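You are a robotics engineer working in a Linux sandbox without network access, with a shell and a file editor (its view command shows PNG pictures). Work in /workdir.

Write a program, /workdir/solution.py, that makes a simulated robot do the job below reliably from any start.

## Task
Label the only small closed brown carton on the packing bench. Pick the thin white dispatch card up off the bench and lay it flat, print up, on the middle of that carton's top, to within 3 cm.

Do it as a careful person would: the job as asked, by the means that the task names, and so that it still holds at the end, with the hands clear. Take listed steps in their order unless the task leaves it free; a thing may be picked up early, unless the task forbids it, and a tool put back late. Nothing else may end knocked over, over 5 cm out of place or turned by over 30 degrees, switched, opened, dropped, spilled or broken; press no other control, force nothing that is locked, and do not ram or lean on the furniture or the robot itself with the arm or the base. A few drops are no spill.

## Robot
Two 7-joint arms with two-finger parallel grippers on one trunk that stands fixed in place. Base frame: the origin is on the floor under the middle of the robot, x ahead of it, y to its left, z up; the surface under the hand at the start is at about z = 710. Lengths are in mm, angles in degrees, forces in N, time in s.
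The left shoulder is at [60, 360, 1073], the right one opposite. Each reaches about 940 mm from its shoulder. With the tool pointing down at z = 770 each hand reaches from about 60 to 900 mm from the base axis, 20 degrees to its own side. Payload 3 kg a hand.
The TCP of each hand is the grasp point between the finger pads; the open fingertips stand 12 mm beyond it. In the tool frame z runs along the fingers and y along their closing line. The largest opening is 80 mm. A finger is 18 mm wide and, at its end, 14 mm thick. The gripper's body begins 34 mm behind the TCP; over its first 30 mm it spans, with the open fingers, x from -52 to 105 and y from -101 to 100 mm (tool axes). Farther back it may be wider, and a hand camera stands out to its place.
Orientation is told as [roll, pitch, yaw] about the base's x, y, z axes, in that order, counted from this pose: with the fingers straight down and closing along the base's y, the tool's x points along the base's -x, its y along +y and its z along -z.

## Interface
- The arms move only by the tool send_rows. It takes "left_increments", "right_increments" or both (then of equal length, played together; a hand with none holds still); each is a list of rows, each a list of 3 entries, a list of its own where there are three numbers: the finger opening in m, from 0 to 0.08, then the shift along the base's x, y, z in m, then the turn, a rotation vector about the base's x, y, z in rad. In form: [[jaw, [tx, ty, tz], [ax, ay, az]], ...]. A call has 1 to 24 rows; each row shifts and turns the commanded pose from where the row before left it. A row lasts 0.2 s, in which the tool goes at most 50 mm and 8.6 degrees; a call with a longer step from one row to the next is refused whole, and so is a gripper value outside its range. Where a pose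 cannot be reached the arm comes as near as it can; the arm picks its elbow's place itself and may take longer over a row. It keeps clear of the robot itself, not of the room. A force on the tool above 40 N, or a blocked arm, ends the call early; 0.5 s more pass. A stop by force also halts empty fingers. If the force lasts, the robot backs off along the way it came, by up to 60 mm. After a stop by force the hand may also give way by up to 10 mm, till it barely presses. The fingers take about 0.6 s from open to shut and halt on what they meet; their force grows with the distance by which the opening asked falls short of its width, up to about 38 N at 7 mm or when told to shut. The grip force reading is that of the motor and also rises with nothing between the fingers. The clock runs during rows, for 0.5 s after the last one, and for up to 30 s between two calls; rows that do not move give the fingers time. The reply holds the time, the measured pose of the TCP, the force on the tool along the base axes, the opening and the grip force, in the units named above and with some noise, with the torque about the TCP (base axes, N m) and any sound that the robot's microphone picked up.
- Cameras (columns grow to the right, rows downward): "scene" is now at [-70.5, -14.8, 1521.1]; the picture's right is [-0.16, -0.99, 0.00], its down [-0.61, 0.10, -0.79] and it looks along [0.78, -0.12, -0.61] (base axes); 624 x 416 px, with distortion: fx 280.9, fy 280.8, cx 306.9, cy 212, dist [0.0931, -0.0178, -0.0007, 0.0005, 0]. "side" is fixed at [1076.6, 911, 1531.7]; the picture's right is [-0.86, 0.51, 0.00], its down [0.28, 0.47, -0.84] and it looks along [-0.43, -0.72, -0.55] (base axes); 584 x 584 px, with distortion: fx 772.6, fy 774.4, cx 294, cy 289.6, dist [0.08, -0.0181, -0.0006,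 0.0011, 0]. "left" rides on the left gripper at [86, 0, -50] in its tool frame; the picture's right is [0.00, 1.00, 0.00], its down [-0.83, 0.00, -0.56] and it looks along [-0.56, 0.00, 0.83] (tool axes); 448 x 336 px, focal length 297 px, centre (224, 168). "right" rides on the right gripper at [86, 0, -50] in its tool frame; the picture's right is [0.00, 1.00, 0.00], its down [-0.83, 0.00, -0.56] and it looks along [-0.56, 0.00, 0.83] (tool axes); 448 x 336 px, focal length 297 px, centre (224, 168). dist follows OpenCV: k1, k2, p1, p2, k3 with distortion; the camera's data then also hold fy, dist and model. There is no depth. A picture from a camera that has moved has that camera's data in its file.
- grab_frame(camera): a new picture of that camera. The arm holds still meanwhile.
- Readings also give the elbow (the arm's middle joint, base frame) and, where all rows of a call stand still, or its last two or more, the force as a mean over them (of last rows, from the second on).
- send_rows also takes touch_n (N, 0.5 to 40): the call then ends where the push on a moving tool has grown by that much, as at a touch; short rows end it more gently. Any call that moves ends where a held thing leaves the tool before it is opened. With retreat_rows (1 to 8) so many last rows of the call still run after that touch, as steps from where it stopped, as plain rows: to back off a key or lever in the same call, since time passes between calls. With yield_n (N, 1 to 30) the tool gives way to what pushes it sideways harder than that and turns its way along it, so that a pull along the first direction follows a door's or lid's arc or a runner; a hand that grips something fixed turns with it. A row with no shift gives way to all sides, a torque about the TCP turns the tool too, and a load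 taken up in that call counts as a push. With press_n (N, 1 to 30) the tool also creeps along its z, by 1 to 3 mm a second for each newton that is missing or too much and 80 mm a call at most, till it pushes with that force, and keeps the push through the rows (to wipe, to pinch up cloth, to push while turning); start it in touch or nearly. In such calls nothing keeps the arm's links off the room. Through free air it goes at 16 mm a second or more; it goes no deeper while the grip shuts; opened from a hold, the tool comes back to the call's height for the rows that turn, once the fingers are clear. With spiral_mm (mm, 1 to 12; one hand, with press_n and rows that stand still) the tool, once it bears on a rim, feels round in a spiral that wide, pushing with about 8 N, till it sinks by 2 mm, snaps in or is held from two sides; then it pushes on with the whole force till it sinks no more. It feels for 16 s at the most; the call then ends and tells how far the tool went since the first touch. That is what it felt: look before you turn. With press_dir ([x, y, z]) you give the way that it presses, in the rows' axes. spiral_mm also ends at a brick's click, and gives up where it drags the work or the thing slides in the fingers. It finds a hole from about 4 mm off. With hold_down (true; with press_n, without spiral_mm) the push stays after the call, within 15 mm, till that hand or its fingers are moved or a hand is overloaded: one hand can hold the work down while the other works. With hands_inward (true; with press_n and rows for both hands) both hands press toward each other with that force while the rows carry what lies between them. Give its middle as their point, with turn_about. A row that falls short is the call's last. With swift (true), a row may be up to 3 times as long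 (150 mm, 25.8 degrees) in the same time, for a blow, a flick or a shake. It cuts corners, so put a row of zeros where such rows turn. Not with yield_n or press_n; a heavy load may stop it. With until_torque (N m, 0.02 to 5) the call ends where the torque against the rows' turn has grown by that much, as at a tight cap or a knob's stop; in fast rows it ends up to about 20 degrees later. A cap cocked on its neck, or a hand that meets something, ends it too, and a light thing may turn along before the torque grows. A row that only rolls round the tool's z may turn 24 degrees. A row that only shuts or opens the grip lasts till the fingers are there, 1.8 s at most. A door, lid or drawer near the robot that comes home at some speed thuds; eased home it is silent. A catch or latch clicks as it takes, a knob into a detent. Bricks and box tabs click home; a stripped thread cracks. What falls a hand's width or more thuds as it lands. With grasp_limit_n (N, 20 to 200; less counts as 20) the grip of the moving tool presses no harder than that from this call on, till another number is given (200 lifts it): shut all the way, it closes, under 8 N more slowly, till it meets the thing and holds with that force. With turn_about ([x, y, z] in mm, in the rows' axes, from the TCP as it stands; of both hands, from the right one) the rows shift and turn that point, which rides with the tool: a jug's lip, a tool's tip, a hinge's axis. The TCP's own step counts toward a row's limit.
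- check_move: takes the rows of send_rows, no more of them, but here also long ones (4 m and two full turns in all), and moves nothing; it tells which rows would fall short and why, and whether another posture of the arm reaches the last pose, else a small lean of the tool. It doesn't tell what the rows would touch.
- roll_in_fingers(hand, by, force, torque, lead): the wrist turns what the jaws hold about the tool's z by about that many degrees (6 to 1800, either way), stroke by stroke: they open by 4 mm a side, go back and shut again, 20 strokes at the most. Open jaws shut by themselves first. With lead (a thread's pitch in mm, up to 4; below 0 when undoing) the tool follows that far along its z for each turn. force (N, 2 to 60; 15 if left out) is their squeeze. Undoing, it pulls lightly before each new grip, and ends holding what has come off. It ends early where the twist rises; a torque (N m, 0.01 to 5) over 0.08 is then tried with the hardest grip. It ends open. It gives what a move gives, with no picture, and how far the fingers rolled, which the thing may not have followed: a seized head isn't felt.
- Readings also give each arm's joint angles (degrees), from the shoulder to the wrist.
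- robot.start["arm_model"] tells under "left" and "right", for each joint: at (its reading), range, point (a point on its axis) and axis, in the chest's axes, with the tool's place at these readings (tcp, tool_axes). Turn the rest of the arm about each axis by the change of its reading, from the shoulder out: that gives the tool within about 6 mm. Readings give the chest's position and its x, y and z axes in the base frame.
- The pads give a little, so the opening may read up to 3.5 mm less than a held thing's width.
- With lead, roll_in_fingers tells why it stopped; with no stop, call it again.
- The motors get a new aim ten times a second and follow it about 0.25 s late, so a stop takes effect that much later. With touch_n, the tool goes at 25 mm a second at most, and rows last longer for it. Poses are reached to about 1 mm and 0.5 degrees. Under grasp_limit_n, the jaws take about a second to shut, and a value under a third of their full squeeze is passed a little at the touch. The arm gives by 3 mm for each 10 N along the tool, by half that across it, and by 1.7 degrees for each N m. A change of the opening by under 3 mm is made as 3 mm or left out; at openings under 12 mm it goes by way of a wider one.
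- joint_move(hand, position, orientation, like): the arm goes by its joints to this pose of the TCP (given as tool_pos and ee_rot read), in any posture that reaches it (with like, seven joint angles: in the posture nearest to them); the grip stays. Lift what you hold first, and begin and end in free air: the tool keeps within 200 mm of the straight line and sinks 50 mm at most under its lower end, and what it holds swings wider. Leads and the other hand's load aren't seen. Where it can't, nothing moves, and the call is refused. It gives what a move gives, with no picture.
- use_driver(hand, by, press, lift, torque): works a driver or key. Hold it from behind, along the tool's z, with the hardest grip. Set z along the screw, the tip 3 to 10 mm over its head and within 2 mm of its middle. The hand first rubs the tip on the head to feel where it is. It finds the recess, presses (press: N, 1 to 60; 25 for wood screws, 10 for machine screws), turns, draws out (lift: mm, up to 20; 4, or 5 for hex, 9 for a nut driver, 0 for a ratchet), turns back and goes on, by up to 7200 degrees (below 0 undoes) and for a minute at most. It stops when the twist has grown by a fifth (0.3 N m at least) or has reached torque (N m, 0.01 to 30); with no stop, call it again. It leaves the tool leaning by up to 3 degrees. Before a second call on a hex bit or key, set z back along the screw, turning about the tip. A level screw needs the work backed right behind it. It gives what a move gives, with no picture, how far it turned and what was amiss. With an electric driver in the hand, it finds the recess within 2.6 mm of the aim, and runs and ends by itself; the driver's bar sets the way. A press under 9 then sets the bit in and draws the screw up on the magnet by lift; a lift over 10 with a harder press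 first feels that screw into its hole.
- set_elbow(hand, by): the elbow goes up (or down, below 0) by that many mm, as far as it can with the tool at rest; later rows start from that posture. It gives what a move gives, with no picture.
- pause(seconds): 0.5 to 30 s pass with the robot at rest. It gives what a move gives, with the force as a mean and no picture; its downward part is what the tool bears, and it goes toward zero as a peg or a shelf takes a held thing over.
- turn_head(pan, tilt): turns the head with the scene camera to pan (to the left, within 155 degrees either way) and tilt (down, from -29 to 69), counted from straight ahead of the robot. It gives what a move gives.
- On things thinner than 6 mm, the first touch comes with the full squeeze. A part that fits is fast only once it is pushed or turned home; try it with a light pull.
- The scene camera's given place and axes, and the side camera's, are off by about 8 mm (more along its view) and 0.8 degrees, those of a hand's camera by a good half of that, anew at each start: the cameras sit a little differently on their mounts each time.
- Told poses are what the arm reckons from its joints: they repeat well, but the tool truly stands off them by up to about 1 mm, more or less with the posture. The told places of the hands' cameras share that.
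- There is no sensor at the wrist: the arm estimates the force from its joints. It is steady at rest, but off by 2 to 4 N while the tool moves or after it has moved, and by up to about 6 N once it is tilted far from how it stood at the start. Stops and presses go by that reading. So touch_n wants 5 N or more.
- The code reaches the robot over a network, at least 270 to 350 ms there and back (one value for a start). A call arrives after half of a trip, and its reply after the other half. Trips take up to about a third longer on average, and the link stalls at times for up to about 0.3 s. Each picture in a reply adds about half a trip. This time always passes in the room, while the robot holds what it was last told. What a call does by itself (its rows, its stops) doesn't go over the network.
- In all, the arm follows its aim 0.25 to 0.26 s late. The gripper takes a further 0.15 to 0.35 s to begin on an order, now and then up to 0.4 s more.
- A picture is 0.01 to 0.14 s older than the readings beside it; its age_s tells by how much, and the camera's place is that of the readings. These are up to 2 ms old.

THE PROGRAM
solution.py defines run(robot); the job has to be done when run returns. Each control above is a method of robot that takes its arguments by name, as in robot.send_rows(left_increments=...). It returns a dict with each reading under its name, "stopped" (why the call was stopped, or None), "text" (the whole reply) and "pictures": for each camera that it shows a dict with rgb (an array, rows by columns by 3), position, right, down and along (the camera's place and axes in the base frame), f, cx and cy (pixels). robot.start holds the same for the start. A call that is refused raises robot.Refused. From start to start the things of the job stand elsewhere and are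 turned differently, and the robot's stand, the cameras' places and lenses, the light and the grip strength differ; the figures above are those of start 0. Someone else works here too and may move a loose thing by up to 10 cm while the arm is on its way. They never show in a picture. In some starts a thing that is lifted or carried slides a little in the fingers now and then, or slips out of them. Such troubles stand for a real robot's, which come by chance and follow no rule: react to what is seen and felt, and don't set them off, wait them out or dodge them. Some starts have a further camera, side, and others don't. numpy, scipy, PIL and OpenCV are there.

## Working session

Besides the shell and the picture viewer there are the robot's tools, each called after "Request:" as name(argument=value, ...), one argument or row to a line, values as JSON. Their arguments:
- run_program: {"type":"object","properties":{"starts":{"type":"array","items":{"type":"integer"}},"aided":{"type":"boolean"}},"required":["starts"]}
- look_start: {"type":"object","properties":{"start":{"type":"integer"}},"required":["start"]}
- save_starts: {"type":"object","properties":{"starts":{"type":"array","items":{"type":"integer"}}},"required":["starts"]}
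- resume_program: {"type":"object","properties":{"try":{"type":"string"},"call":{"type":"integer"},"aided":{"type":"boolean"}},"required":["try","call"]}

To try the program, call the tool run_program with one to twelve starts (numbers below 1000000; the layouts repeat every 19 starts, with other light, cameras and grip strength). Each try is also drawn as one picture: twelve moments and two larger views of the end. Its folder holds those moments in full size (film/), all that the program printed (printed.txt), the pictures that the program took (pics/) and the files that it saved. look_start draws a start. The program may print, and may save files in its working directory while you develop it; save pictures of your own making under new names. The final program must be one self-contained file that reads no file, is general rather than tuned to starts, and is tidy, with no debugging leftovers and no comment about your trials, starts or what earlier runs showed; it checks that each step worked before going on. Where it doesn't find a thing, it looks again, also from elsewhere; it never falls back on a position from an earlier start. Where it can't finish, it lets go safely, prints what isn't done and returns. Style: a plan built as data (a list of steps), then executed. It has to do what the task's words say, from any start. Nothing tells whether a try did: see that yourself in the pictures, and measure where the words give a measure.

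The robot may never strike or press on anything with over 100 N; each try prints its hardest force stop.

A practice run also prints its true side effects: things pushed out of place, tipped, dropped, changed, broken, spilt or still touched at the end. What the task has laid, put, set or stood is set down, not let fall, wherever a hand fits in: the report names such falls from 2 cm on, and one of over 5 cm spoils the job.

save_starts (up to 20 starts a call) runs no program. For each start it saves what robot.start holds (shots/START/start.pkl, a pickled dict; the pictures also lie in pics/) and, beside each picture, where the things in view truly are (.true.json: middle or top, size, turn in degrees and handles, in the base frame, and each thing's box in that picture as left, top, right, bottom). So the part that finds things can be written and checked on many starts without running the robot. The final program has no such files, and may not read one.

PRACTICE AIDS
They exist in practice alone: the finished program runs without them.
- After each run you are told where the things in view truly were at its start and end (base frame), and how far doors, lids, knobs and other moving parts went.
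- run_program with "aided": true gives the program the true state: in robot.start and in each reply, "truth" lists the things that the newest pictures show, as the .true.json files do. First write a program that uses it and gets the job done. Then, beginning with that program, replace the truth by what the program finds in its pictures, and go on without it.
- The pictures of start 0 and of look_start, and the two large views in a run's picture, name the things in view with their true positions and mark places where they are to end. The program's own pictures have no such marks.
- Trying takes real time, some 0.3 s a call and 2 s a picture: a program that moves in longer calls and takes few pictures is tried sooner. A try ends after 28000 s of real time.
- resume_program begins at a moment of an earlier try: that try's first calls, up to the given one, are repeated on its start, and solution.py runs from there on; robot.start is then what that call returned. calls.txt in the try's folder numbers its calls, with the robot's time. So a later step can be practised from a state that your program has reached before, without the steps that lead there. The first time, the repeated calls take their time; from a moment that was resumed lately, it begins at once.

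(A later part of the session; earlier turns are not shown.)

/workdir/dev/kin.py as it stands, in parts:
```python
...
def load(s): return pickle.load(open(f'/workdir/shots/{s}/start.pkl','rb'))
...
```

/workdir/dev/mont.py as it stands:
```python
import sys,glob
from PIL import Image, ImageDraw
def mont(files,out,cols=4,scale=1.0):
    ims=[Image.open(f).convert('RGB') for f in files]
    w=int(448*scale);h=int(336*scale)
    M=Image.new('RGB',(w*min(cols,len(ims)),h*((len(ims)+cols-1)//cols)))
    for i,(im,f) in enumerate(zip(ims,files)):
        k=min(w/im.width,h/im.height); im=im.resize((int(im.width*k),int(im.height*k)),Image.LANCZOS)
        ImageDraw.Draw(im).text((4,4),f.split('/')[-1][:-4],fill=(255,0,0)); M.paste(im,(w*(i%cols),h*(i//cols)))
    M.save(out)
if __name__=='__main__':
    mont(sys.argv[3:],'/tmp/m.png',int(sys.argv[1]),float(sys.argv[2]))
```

Request:
resume_program(
  try="runs/005_start1",
  call=26,
  aided=true,
)

```text
start 1: the program ran to its end; ended at 88 s after 32 calls; force stops 0; side effects: none; picture: runs/008_start1/film.png
truly, at the start (base frame, mm): dispatch card middle [732.0, -295.0, 710.0], turned -90.0 degrees; small carton middle [685.0, 76.0, 755.0], turned -52.0 degrees
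truly, at the end (base frame, mm): dispatch card middle [683.0, 73.0, 801.0], turned -52.0 degrees; small carton middle [684.0, 75.0, 755.0], turned -52.0 degrees
truly, parts that move: packing carton right flap turns from -90 (shut) to 60 (open) degrees: 5 at the start, 5 to 5 on the way, 5 at the end
0] -52.0 0 [710.0, 801.0] [105.0, 142.0, 91.0]
down t 73.8 [649.4, 46.9, 820.7] [79.7, -0.1, -51.6] F [-0.6, -1.1, 0.1] w 0.0 35.1 q [56.1, 51.4, -14.8, 97.9, -82.4, 69.0, 57.1] None []
    right dispatch card [685.0, 74.0, 813.0] -52.0 10 [803.0, 823.0] [148.0, 105.0, 0.0]
    right small carton [685.0, 76.0, 755.0] -52.0 0 [710.0, 801.0] [105.0, 142.0, 91.0]
    side dispatch card [685.0, 74.0, 813.0] -52.0 10 [803.0, 823.0] [148.0, 105.0, 0.0]
    side small carton [685.0, 76.0, 755.0] -51.0 0 [710.0, 801.0] [105.0, 142.0, 91.0]
ramp t 76.7 [649.5, 48.3, 825.6] [80.0, -0.2, -52.1] F [0.4, -2.7, 2.6] w 11.4 0.1 q [56.3, 50.6, -15.1, 98.8, -83.1, 68.8, 57.3] None []
    right dispatch card [685.0, 75.0, 811.0] -52.0 12 [800.0, 822.0] [148.0, 105.0, 0.0]
    right small carton [686.0, 77.0, 755.0] -52.0 0 [709.0, 801.0] [105.0, 142.0, 91.0]
    side dispatch card [685.0, 75.0, 811.0] -52.0 12 [800.0, 822.0] [148.0, 105.0, 0.0]
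    side small carton [686.0, 77.0, 755.0] -52.0 0 [709.0, 801.0] [105.0, 142.0, 91.0]
ramp t 79.5 [654.2, 52.7, 832.1] [65.1, 0.4, -51.9] F [0.3, -0.4, -1.1] w 30.2 0.0 q [49.7, 43.9, -11.8, 101.7, -78.0, 57.2, 49.4] None []
    right dispatch card [685.0, 76.0, 811.0] -52.0 12 [801.0, 822.0] [148.0, 105.0, 0.0]
    right small carton [685.0, 76.0, 755.0] -52.0 0 [710.0, 801.0] [105.0, 142.0, 91.0]
    side dispatch card [685.0, 75.0, 811.0] -52.0 12 [801.0, 822.0] [148.0, 105.0, 0.0]
    side small carton [685.0, 76.0, 755.0] -52.0 0 [710.0, 801.0] [105.0, 142.0, 91.0]
ramp t 82.5 [661.0, 56.9, 837.3] [50.3, -0.1, -52.2] F [-1.9, -0.1, -1.5] w 40.3 0.0 q [41.6, 39.5, -7.7, 103.1, -69.6, 46.5, 38.9] None []
    right dispatch card [687.0, 76.0, 814.0] -52.0 14 [801.0, 827.0] [148.0, 105.0, 0.0]
    right small carton [684.0, 75.0, 755.0] -52.0 0 [710.0, 801.0] [105.0, 142.0, 91.0]
    side dispatch card [686.0, 76.0, 814.0] -52.0 14 [801.0, 827.0] [148.0, 105.0, 0.0]
    side small carton [684.0, 75.0, 755.0] -52.0 0 [710.0, 801.0] [105.0, 142.0, 91.0]
back t 86.5 [628.3, 31.7, 837.2] [50.3, -0.1, -52.2] F [0.1, -1.5, -2.1] w 40.3 0.0 q [44.5, 38.1, -6.3, 105.3, -68.6, 49.3, 41.1] None []
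    right dispatch card [683.0, 73.0, 801.0] -52.0 0 [801.0, 801.0] [148.0, 105.0, 0.0]
    right small carton [684.0, 75.0, 755.0] -52.0 0 [710.0, 801.0] [105.0, 142.0, 91.0]
    side dispatch card [683.0, 73.0, 801.0] -52.0 0 [801.0, 801.0] [148.0, 105.0, 0.0]
    side small carton [684.0, 75.0, 755.0] -52.0 0 [710.0, 801.0] [105.0, 142.0, 91.0]
```

```bash
cd /workdir; R=$(ls -d runs/* | tail -1); grep -v "^    side" $R/printed.txt | uniq | cut -c1-220 ; python3 dev/mont.py 4 1 $(ls $R/pics/*.png | tail -21 | sed '5d')
```

```text
a t 52.4 [438.5, -99.5, 780.2] [68.2, 0.4, -89.8] F [-0.5, -0.9, -1.8] w 50.0 0.0 q [69.5, 40.2, -6.5, 119.0, -104.7, 57.0, 68.9] None []
b t 53.6 [438.4, -99.8, 716.3] [67.8, -0.2, -90.2] F [0.3, -1.9, -0.8] w 50.0 0.1 q [70.0, 49.9, -7.0, 113.2, -106.4, 56.8, 74.2] None []
    left dispatch card [521.0, -100.0, 710.0] -90.0 0 [710.0, 710.0] [148.0, 105.0, 0.0]
    left small carton [685.0, 76.0, 755.0] -52.0 0 [710.0, 801.0] [105.0, 142.0, 91.0]
in t 57.0 [474.6, -99.7, 710.3] [89.9, 0.0, -90.0] F [0.7, -0.8, -2.5] w 50.0 0.1 q [75.6, 62.7, -11.1, 104.2, -107.1, 76.3, 80.1] None []
    left dispatch card [521.0, -100.0, 710.0] -90.0 0 [710.0, 710.0] [148.0, 105.0, 0.0]
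    left small carton [685.0, 76.0, 755.0] -52.0 0 [710.0, 801.0] [105.0, 142.0, 91.0]
    right dispatch card [521.0, -100.0, 710.0] -90.0 0 [710.0, 710.0] [148.0, 105.0, 0.0]
    right small carton [685.0, 76.0, 755.0] -52.0 0 [710.0, 801.0] [105.0, 142.0, 91.0]
shut t 60.8 [474.6, -99.7, 710.3] [89.8, 0.0, -90.0] F [0.7, -0.9, -2.3] w 0.0 35.4 q [75.6, 62.6, -11.1, 104.2, -107.1, 76.2, 80.1] None []
    left dispatch card [521.0, -100.0, 711.0] -90.0 0 [710.0, 711.0] [148.0, 105.0, 0.0]
    left small carton [685.0, 76.0, 755.0] -52.0 0 [710.0, 801.0] [105.0, 142.0, 91.0]
lift t 64.2 [474.7, -100.6, 850.8] [89.7, 0.0, -90.0] F [-0.4, 0.1, -1.8] w 0.0 35.5 q [77.2, 40.7, -13.5, 118.9, -109.0, 73.9, 73.2] None []
    right dispatch card [520.0, -101.0, 851.0] -90.0 0 [850.0, 852.0] [148.0, 105.0, 0.0]
    right small carton [685.0, 76.0, 755.0] -52.0 0 [710.0, 801.0] [105.0, 142.0, 91.0]
over t 68.6 [648.6, 48.5, 848.2] [80.4, 0.0, -52.1] F [-2.0, -1.5, -2.2] w 0.0 35.4 q [56.8, 47.6, -15.5, 100.6, -83.3, 69.3, 56.1] None []
obs t 70.5 [680.5, -200.4, 999.6] [0.1, 0.0, 89.6] F [-0.7, -2.9, 0.1] w 50.0 0.1 q [1.4, 20.4, 14.6, 102.5, -5.9, 58.0, -71.4] None []
    right dispatch card [685.0, 76.0, 841.0] -52.0 10 [832.0, 850.0] [148.0, 105.0, 0.0]
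    right small carton [685.0, 76.0, 755.0] -52.0 0 [710.0, 801.0] [105.0, 142.0, 91.0]
down t 73.8 [649.4, 46.9, 820.7] [79.7, -0.1, -51.6] F [-0.6, -1.1, 0.1] w 0.0 35.1 q [56.1, 51.4, -14.8, 97.9, -82.4, 69.0, 57.1] None []
    right dispatch card [685.0, 74.0, 813.0] -52.0 10 [803.0, 823.0] [148.0, 105.0, 0.0]
    right small carton [685.0, 76.0, 755.0] -52.0 0 [710.0, 801.0] [105.0, 142.0, 91.0]
ramp t 76.7 [649.5, 48.3, 825.6] [80.0, -0.2, -52.1] F [0.4, -2.7, 2.6] w 11.4 0.1 q [56.3, 50.6, -15.1, 98.8, -83.1, 68.8, 57.3] None []
    right dispatch card [685.0, 75.0, 811.0] -52.0 12 [800.0, 822.0] [148.0, 105.0, 0.0]
    right small carton [686.0, 77.0, 755.0] -52.0 0 [709.0, 801.0] [105.0, 142.0, 91.0]
ramp t 79.5 [654.2, 52.7, 832.1] [65.1, 0.4, -51.9] F [0.3, -0.4, -1.1] w 30.2 0.0 q [49.7, 43.9, -11.8, 101.7, -78.0, 57.2, 49.4] None []
    right dispatch card [685.0, 76.0, 811.0] -52.0 12 [801.0, 822.0] [148.0, 105.0, 0.0]
    right small carton [685.0, 76.0, 755.0] -52.0 0 [710.0, 801.0] [105.0, 142.0, 91.0]
ramp t 82.5 [661.0, 56.9, 837.3] [50.3, -0.1, -52.2] F [-1.9, -0.1, -1.5] w 40.3 0.0 q [41.6, 39.5, -7.7, 103.1, -69.6, 46.5, 38.9] None []
    right dispatch card [687.0, 76.0, 814.0] -52.0 14 [801.0, 827.0] [148.0, 105.0, 0.0]
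    right small carton [684.0, 75.0, 755.0] -52.0 0 [710.0, 801.0] [105.0, 142.0, 91.0]
back t 86.5 [628.3, 31.7, 837.2] [50.3, -0.1, -52.2] F [0.1, -1.5, -2.1] w 40.3 0.0 q [44.5, 38.1, -6.3, 105.3, -68.6, 49.3, 41.1] None []
    right dispatch card [683.0, 73.0, 801.0] -52.0 0 [801.0, 801.0] [148.0, 105.0, 0.0]
    right small carton [684.0, 75.0, 755.0] -52.0 0 [710.0, 801.0] [105.0, 142.0, 91.0]
```

View /tmp/m.png

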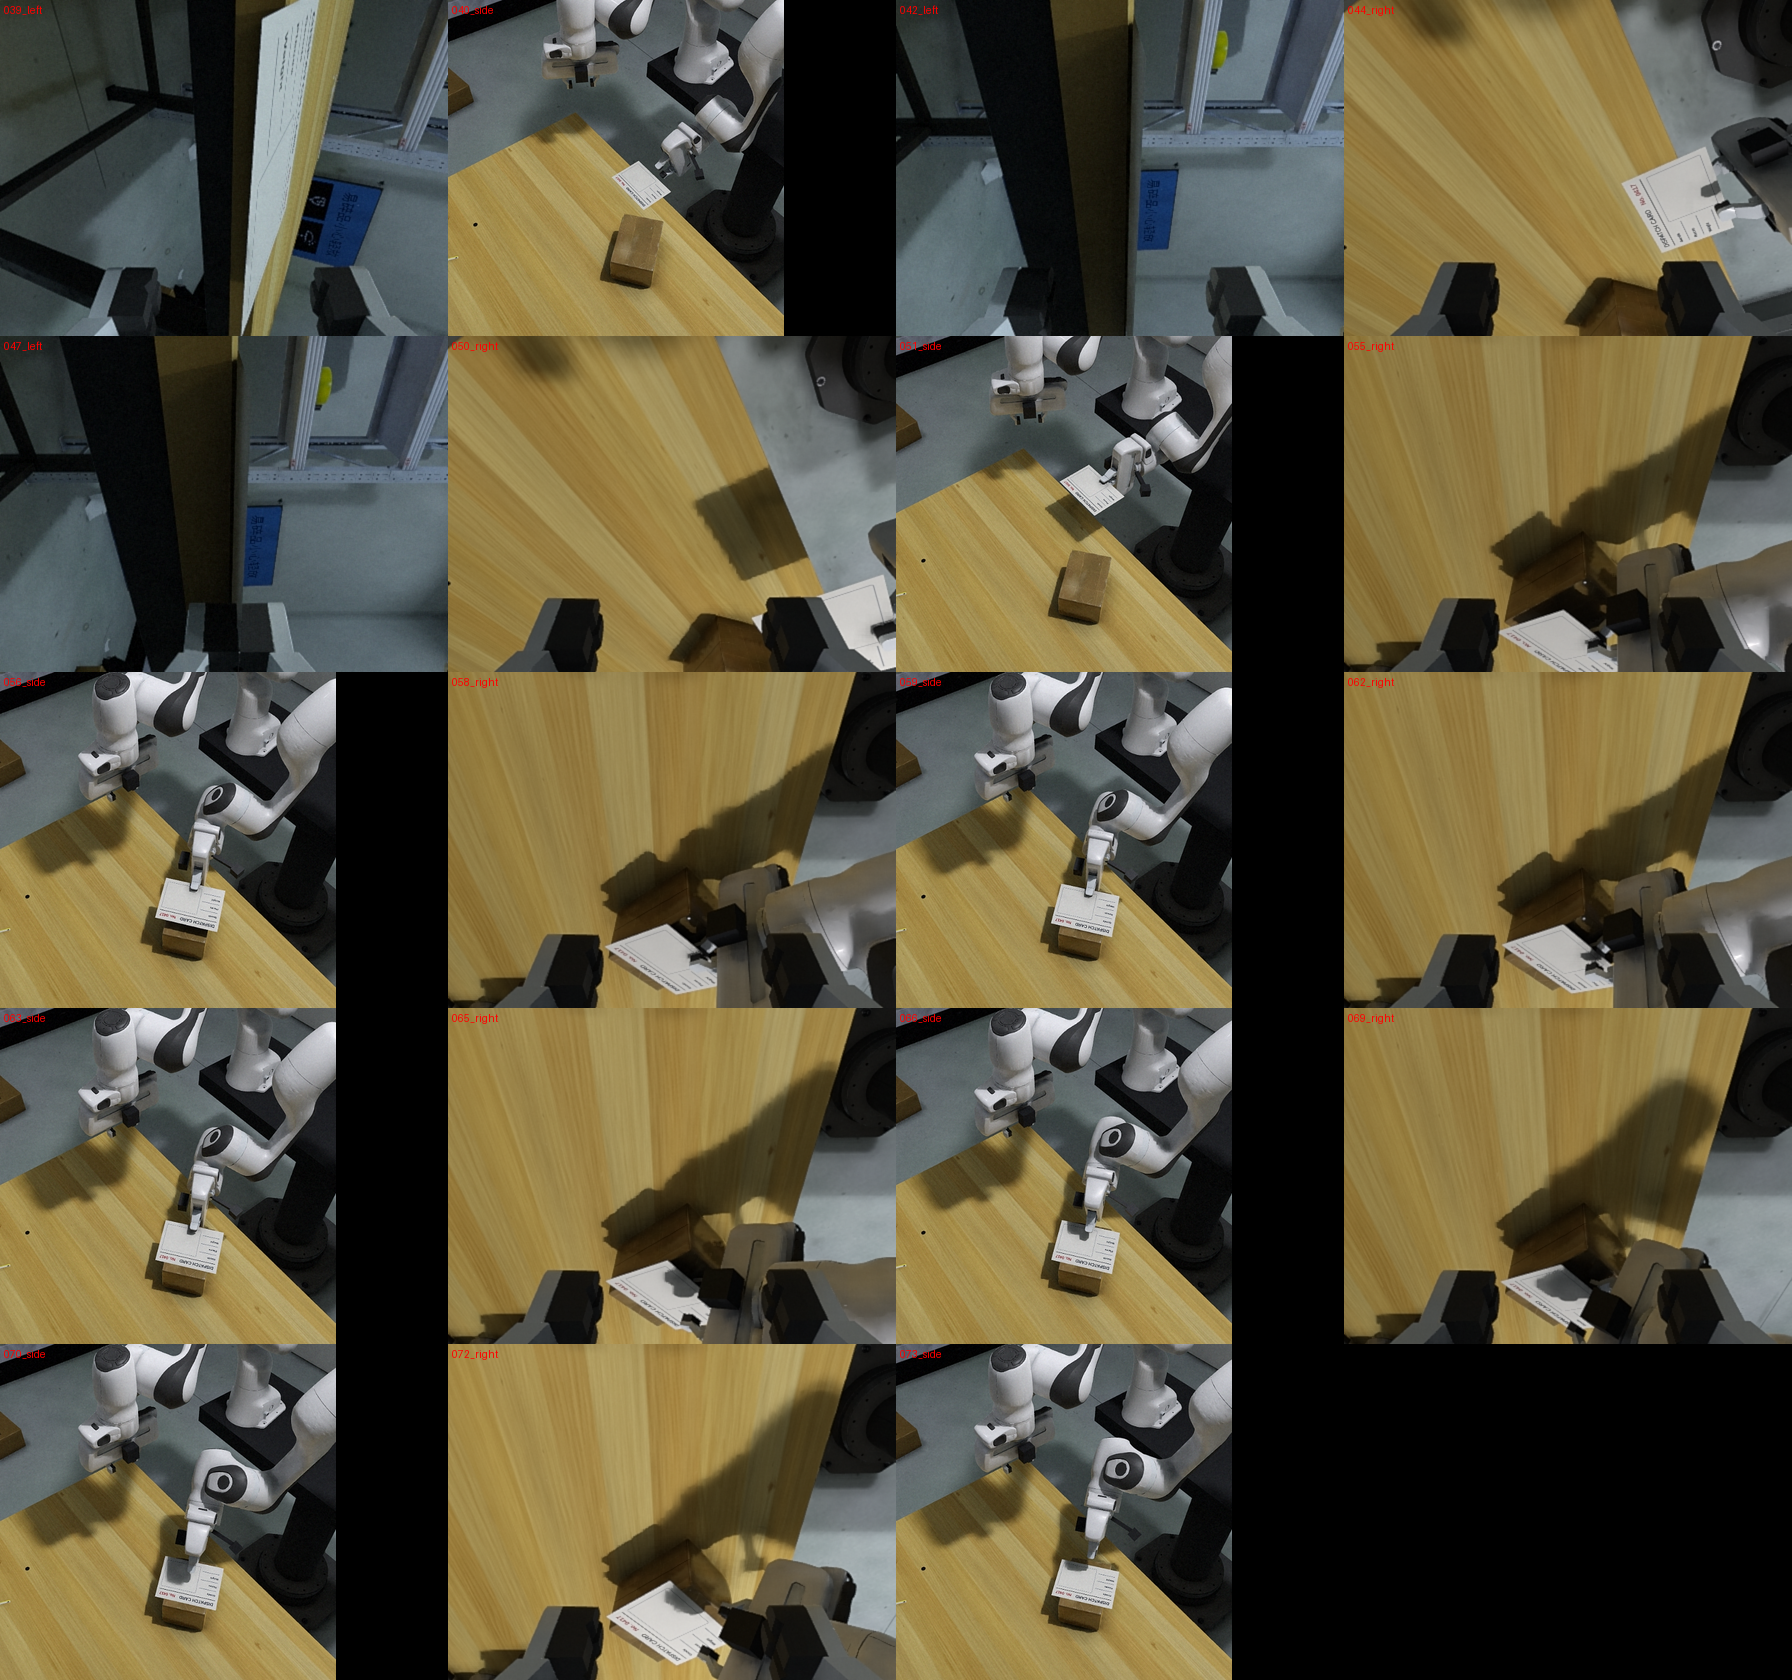

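```bash
cd /workdir/dev; python3 -c "
from kin import *
from PIL import Image, ImageDraw
np.set_printoptions(precision=1,suppress=True)
import glob
d=load(14);c=d['pictures']['left']
im=c['rgb'].astype(float); im=(255*(im/255)**0.6).astype(np.uint8)
# rectify onto the tool plane x=+9 (fingers' camera-side face)
tp=np.array(d['left_tool_pos']); 
ys=np.arange(-90,90,0.15); zs=np.arange(20,-45,-0.15)
Y,Z=np.meshgrid(ys,zs)
P=tp+np.stack([-9+0*Y,Y,-Z],-1)-np.array(c['position'])
u=c['cx']+c['f']*(P@c['right'])/(P@c['along']); v=c['cy']+c['f']*(P@c['down'])/(P@c['along'])
o=cv2.remap(im,u.astype(np.float32),v.astype(np.float32),cv2.INTER_CUBIC)
I=Image.fromarray(o);D=ImageDraw.Draw(I)
for y in range(-80,90,10): x=(y+90)/0.15; D.line([x,0,x,I.height],fill=(255,0,0)); D.text((x+2,0),str(y))
for z in range(20,-45,-10): x=(20-z)/0.15; D.line([0,x,I.width,x],fill=(255,0,0)); D.text((2,x),str(z))
S=Image.open(sorted(glob.glob('/workdir/runs/008_start1/pics/*side.png'))[-9]).crop((250,130,450,330)).resize((600,600),Image.BICUBIC)
S2=Image.fromarray(load(2)['pictures']['side']['rgb']).crop((0,20,200,220)).resize((600,600),Image.BICUBIC)
M=Image.new('RGB',(1200,I.height+600));M.paste(I,(0,0));M.paste(S,(0,I.height));M.paste(S2,(600,I.height));M.save('/tmp/m.png')
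"
```

```text
(no output)
```

View /tmp/m.png

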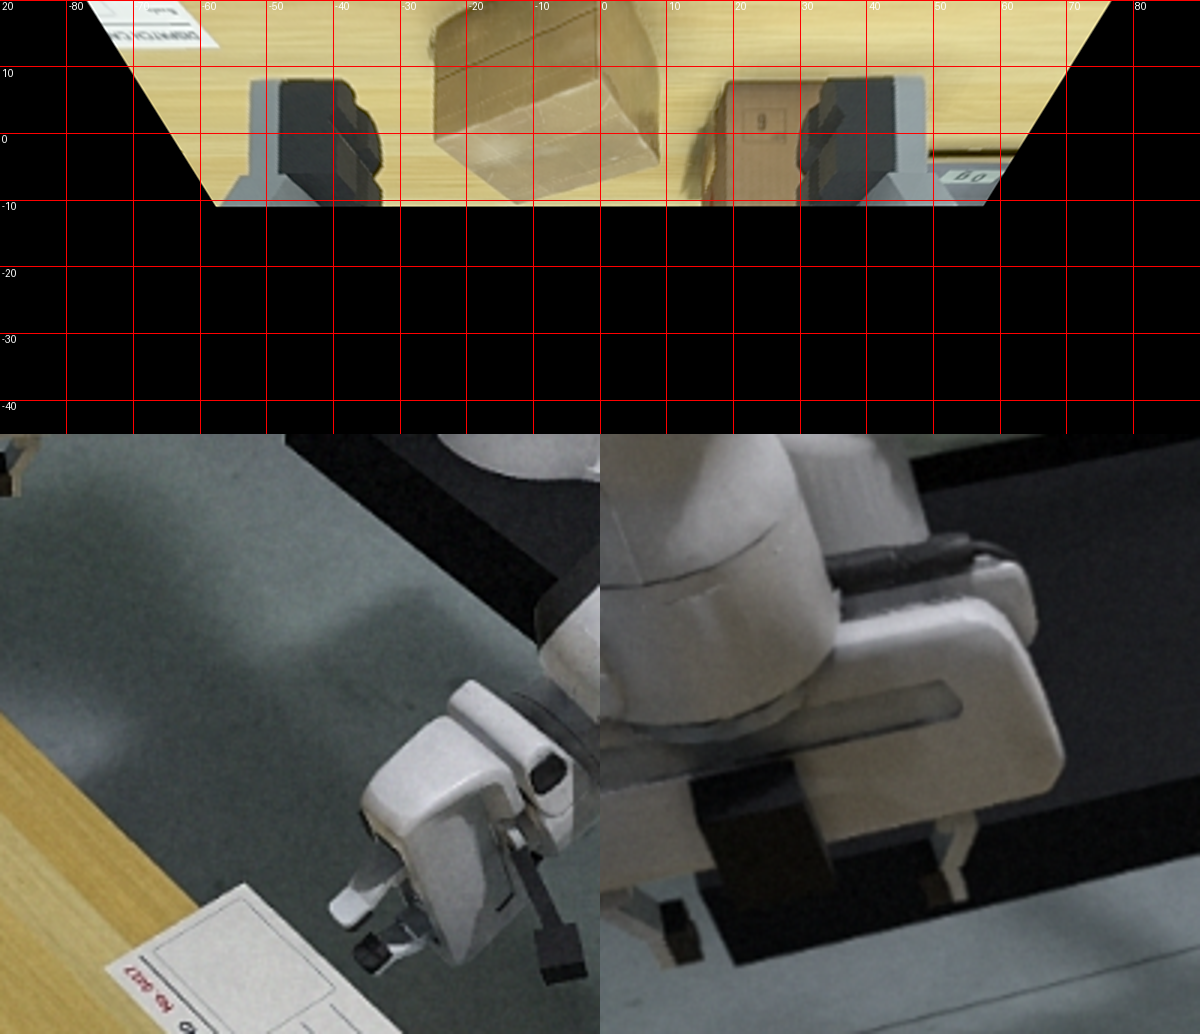

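```bash
cd /workdir/dev; python3 -c "
from kin import *
rows=[]
for s in (0,2,3,4,15,16,18):
    d=load(s); im=cv2.GaussianBlur(d['pictures']['left']['rgb'].astype(np.float32),(0,0),1.2)+4
    L=np.log(im); rg=L[...,0]-L[...,1]; gb=L[...,1]-L[...,2]
    w=gb>0.35
    m1=np.median(rg[w]); m2=np.median(gb[w]); print(s,m1,m2)
    f=lambda x:np.repeat(np.clip(x,0,255).astype(np.uint8)[...,None],3,2)
    rows.append(cv2.resize(np.hstack([d['pictures']['left']['rgb'],f(128+(rg-m1)*700),f(128+(gb-m2)*200),f(100+((rg-m1)-0.25*(gb-m2))*700)]),None,fx=.7,fy=.7,interpolation=cv2.INTER_AREA))
cv2.imwrite('/tmp/m.png',np.vstack(rows)[...,::-1])
"
```

```text
0 0.14932585 0.59798574
2 0.13561916 0.6104045
3 0.12884665 0.48605943
4 0.17433476 0.69787884
15 0.06971264 0.53124046
16 0.11335802 0.59508634
18 0.09840238 0.5507281
```

View /tmp/m.png

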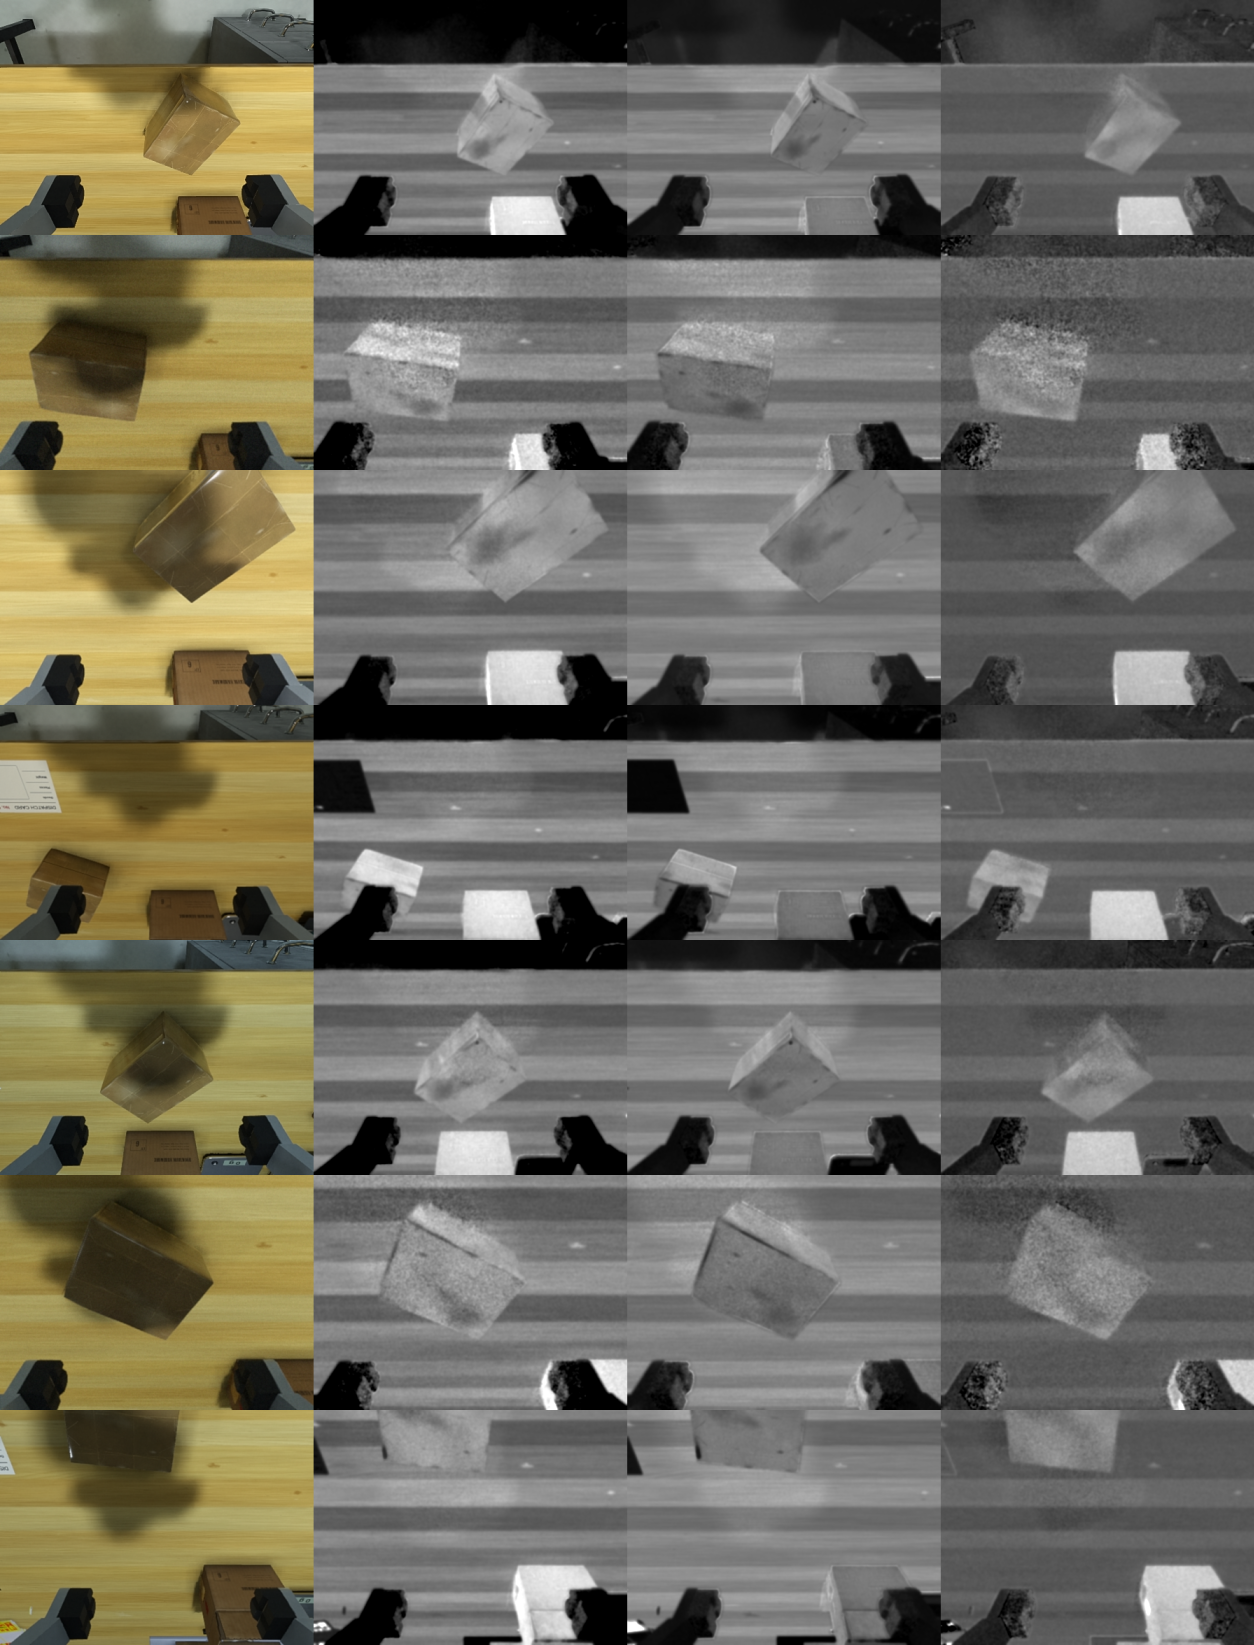

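Request:
save_starts(
  starts=[19,20,21,22,23,24,25,26,27,28,29,30,31,32,33,34,35,36,37],
)

```text
shots/19: start.pkl, pics/000_scene.true.json, pics/000_right.true.json, pics/000_left.true.json, pics/000_side.true.json
shots/20: start.pkl, pics/000_scene.true.json, pics/000_right.true.json, pics/000_left.true.json, pics/000_side.true.json
shots/21: start.pkl, pics/000_scene.true.json, pics/000_right.true.json, pics/000_left.true.json, pics/000_side.true.json
shots/22: start.pkl, pics/000_scene.true.json, pics/000_right.true.json, pics/000_left.true.json, pics/000_side.true.json
shots/23: start.pkl, pics/000_scene.true.json, pics/000_right.true.json, pics/000_left.true.json, pics/000_side.true.json
shots/24: start.pkl, pics/000_scene.true.json, pics/000_right.true.json, pics/000_left.true.json, pics/000_side.true.json
shots/25: start.pkl, pics/000_scene.true.json, pics/000_right.true.json, pics/000_left.true.json, pics/000_side.true.json
shots/26: start.pkl, pics/000_scene.true.json, pics/000_right.true.json, pics/000_left.true.json, pics/000_side.true.json
shots/27: start.pkl, pics/000_scene.true.json, pics/000_right.true.json, pics/000_left.true.json, pics/000_side.true.json
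shots/28: start.pkl, pics/000_scene.true.json, pics/000_right.true.json, pics/000_left.true.json, pics/000_side.true.json
shots/29: start.pkl, pics/000_scene.true.json, pics/000_right.true.json, pics/000_left.true.json, pics/000_side.true.json
shots/30: start.pkl, pics/000_scene.true.json, pics/000_right.true.json, pics/000_left.true.json, pics/000_side.true.json
shots/31: start.pkl, pics/000_scene.true.json, pics/000_right.true.json, pics/000_left.true.json, pics/000_side.true.json
shots/32: start.pkl, pics/000_scene.true.json, pics/000_right.true.json, pics/000_left.true.json, pics/000_side.true.json
shots/33: start.pkl, pics/000_scene.true.json, pics/000_right.true.json, pics/000_left.true.json, pics/000_side.true.json
shots/34: start.pkl, pics/000_scene.true.json, pics/000_right.true.json, pics/000_left.true.json, pics/000_side.true.json
shots/35: start.pkl, pics/000_scene.true.json, pics/000_right.true.json, pics/000_left.true.json, pics/000_side.true.json
shots/36: start.pkl, pics/000_scene.true.json, pics/000_right.true.json, pics/000_left.true.json, pics/000_side.true.json
shots/37: start.pkl, pics/000_scene.true.json, pics/000_right.true.json, pics/000_left.true.json, pics/000_side.true.json
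```

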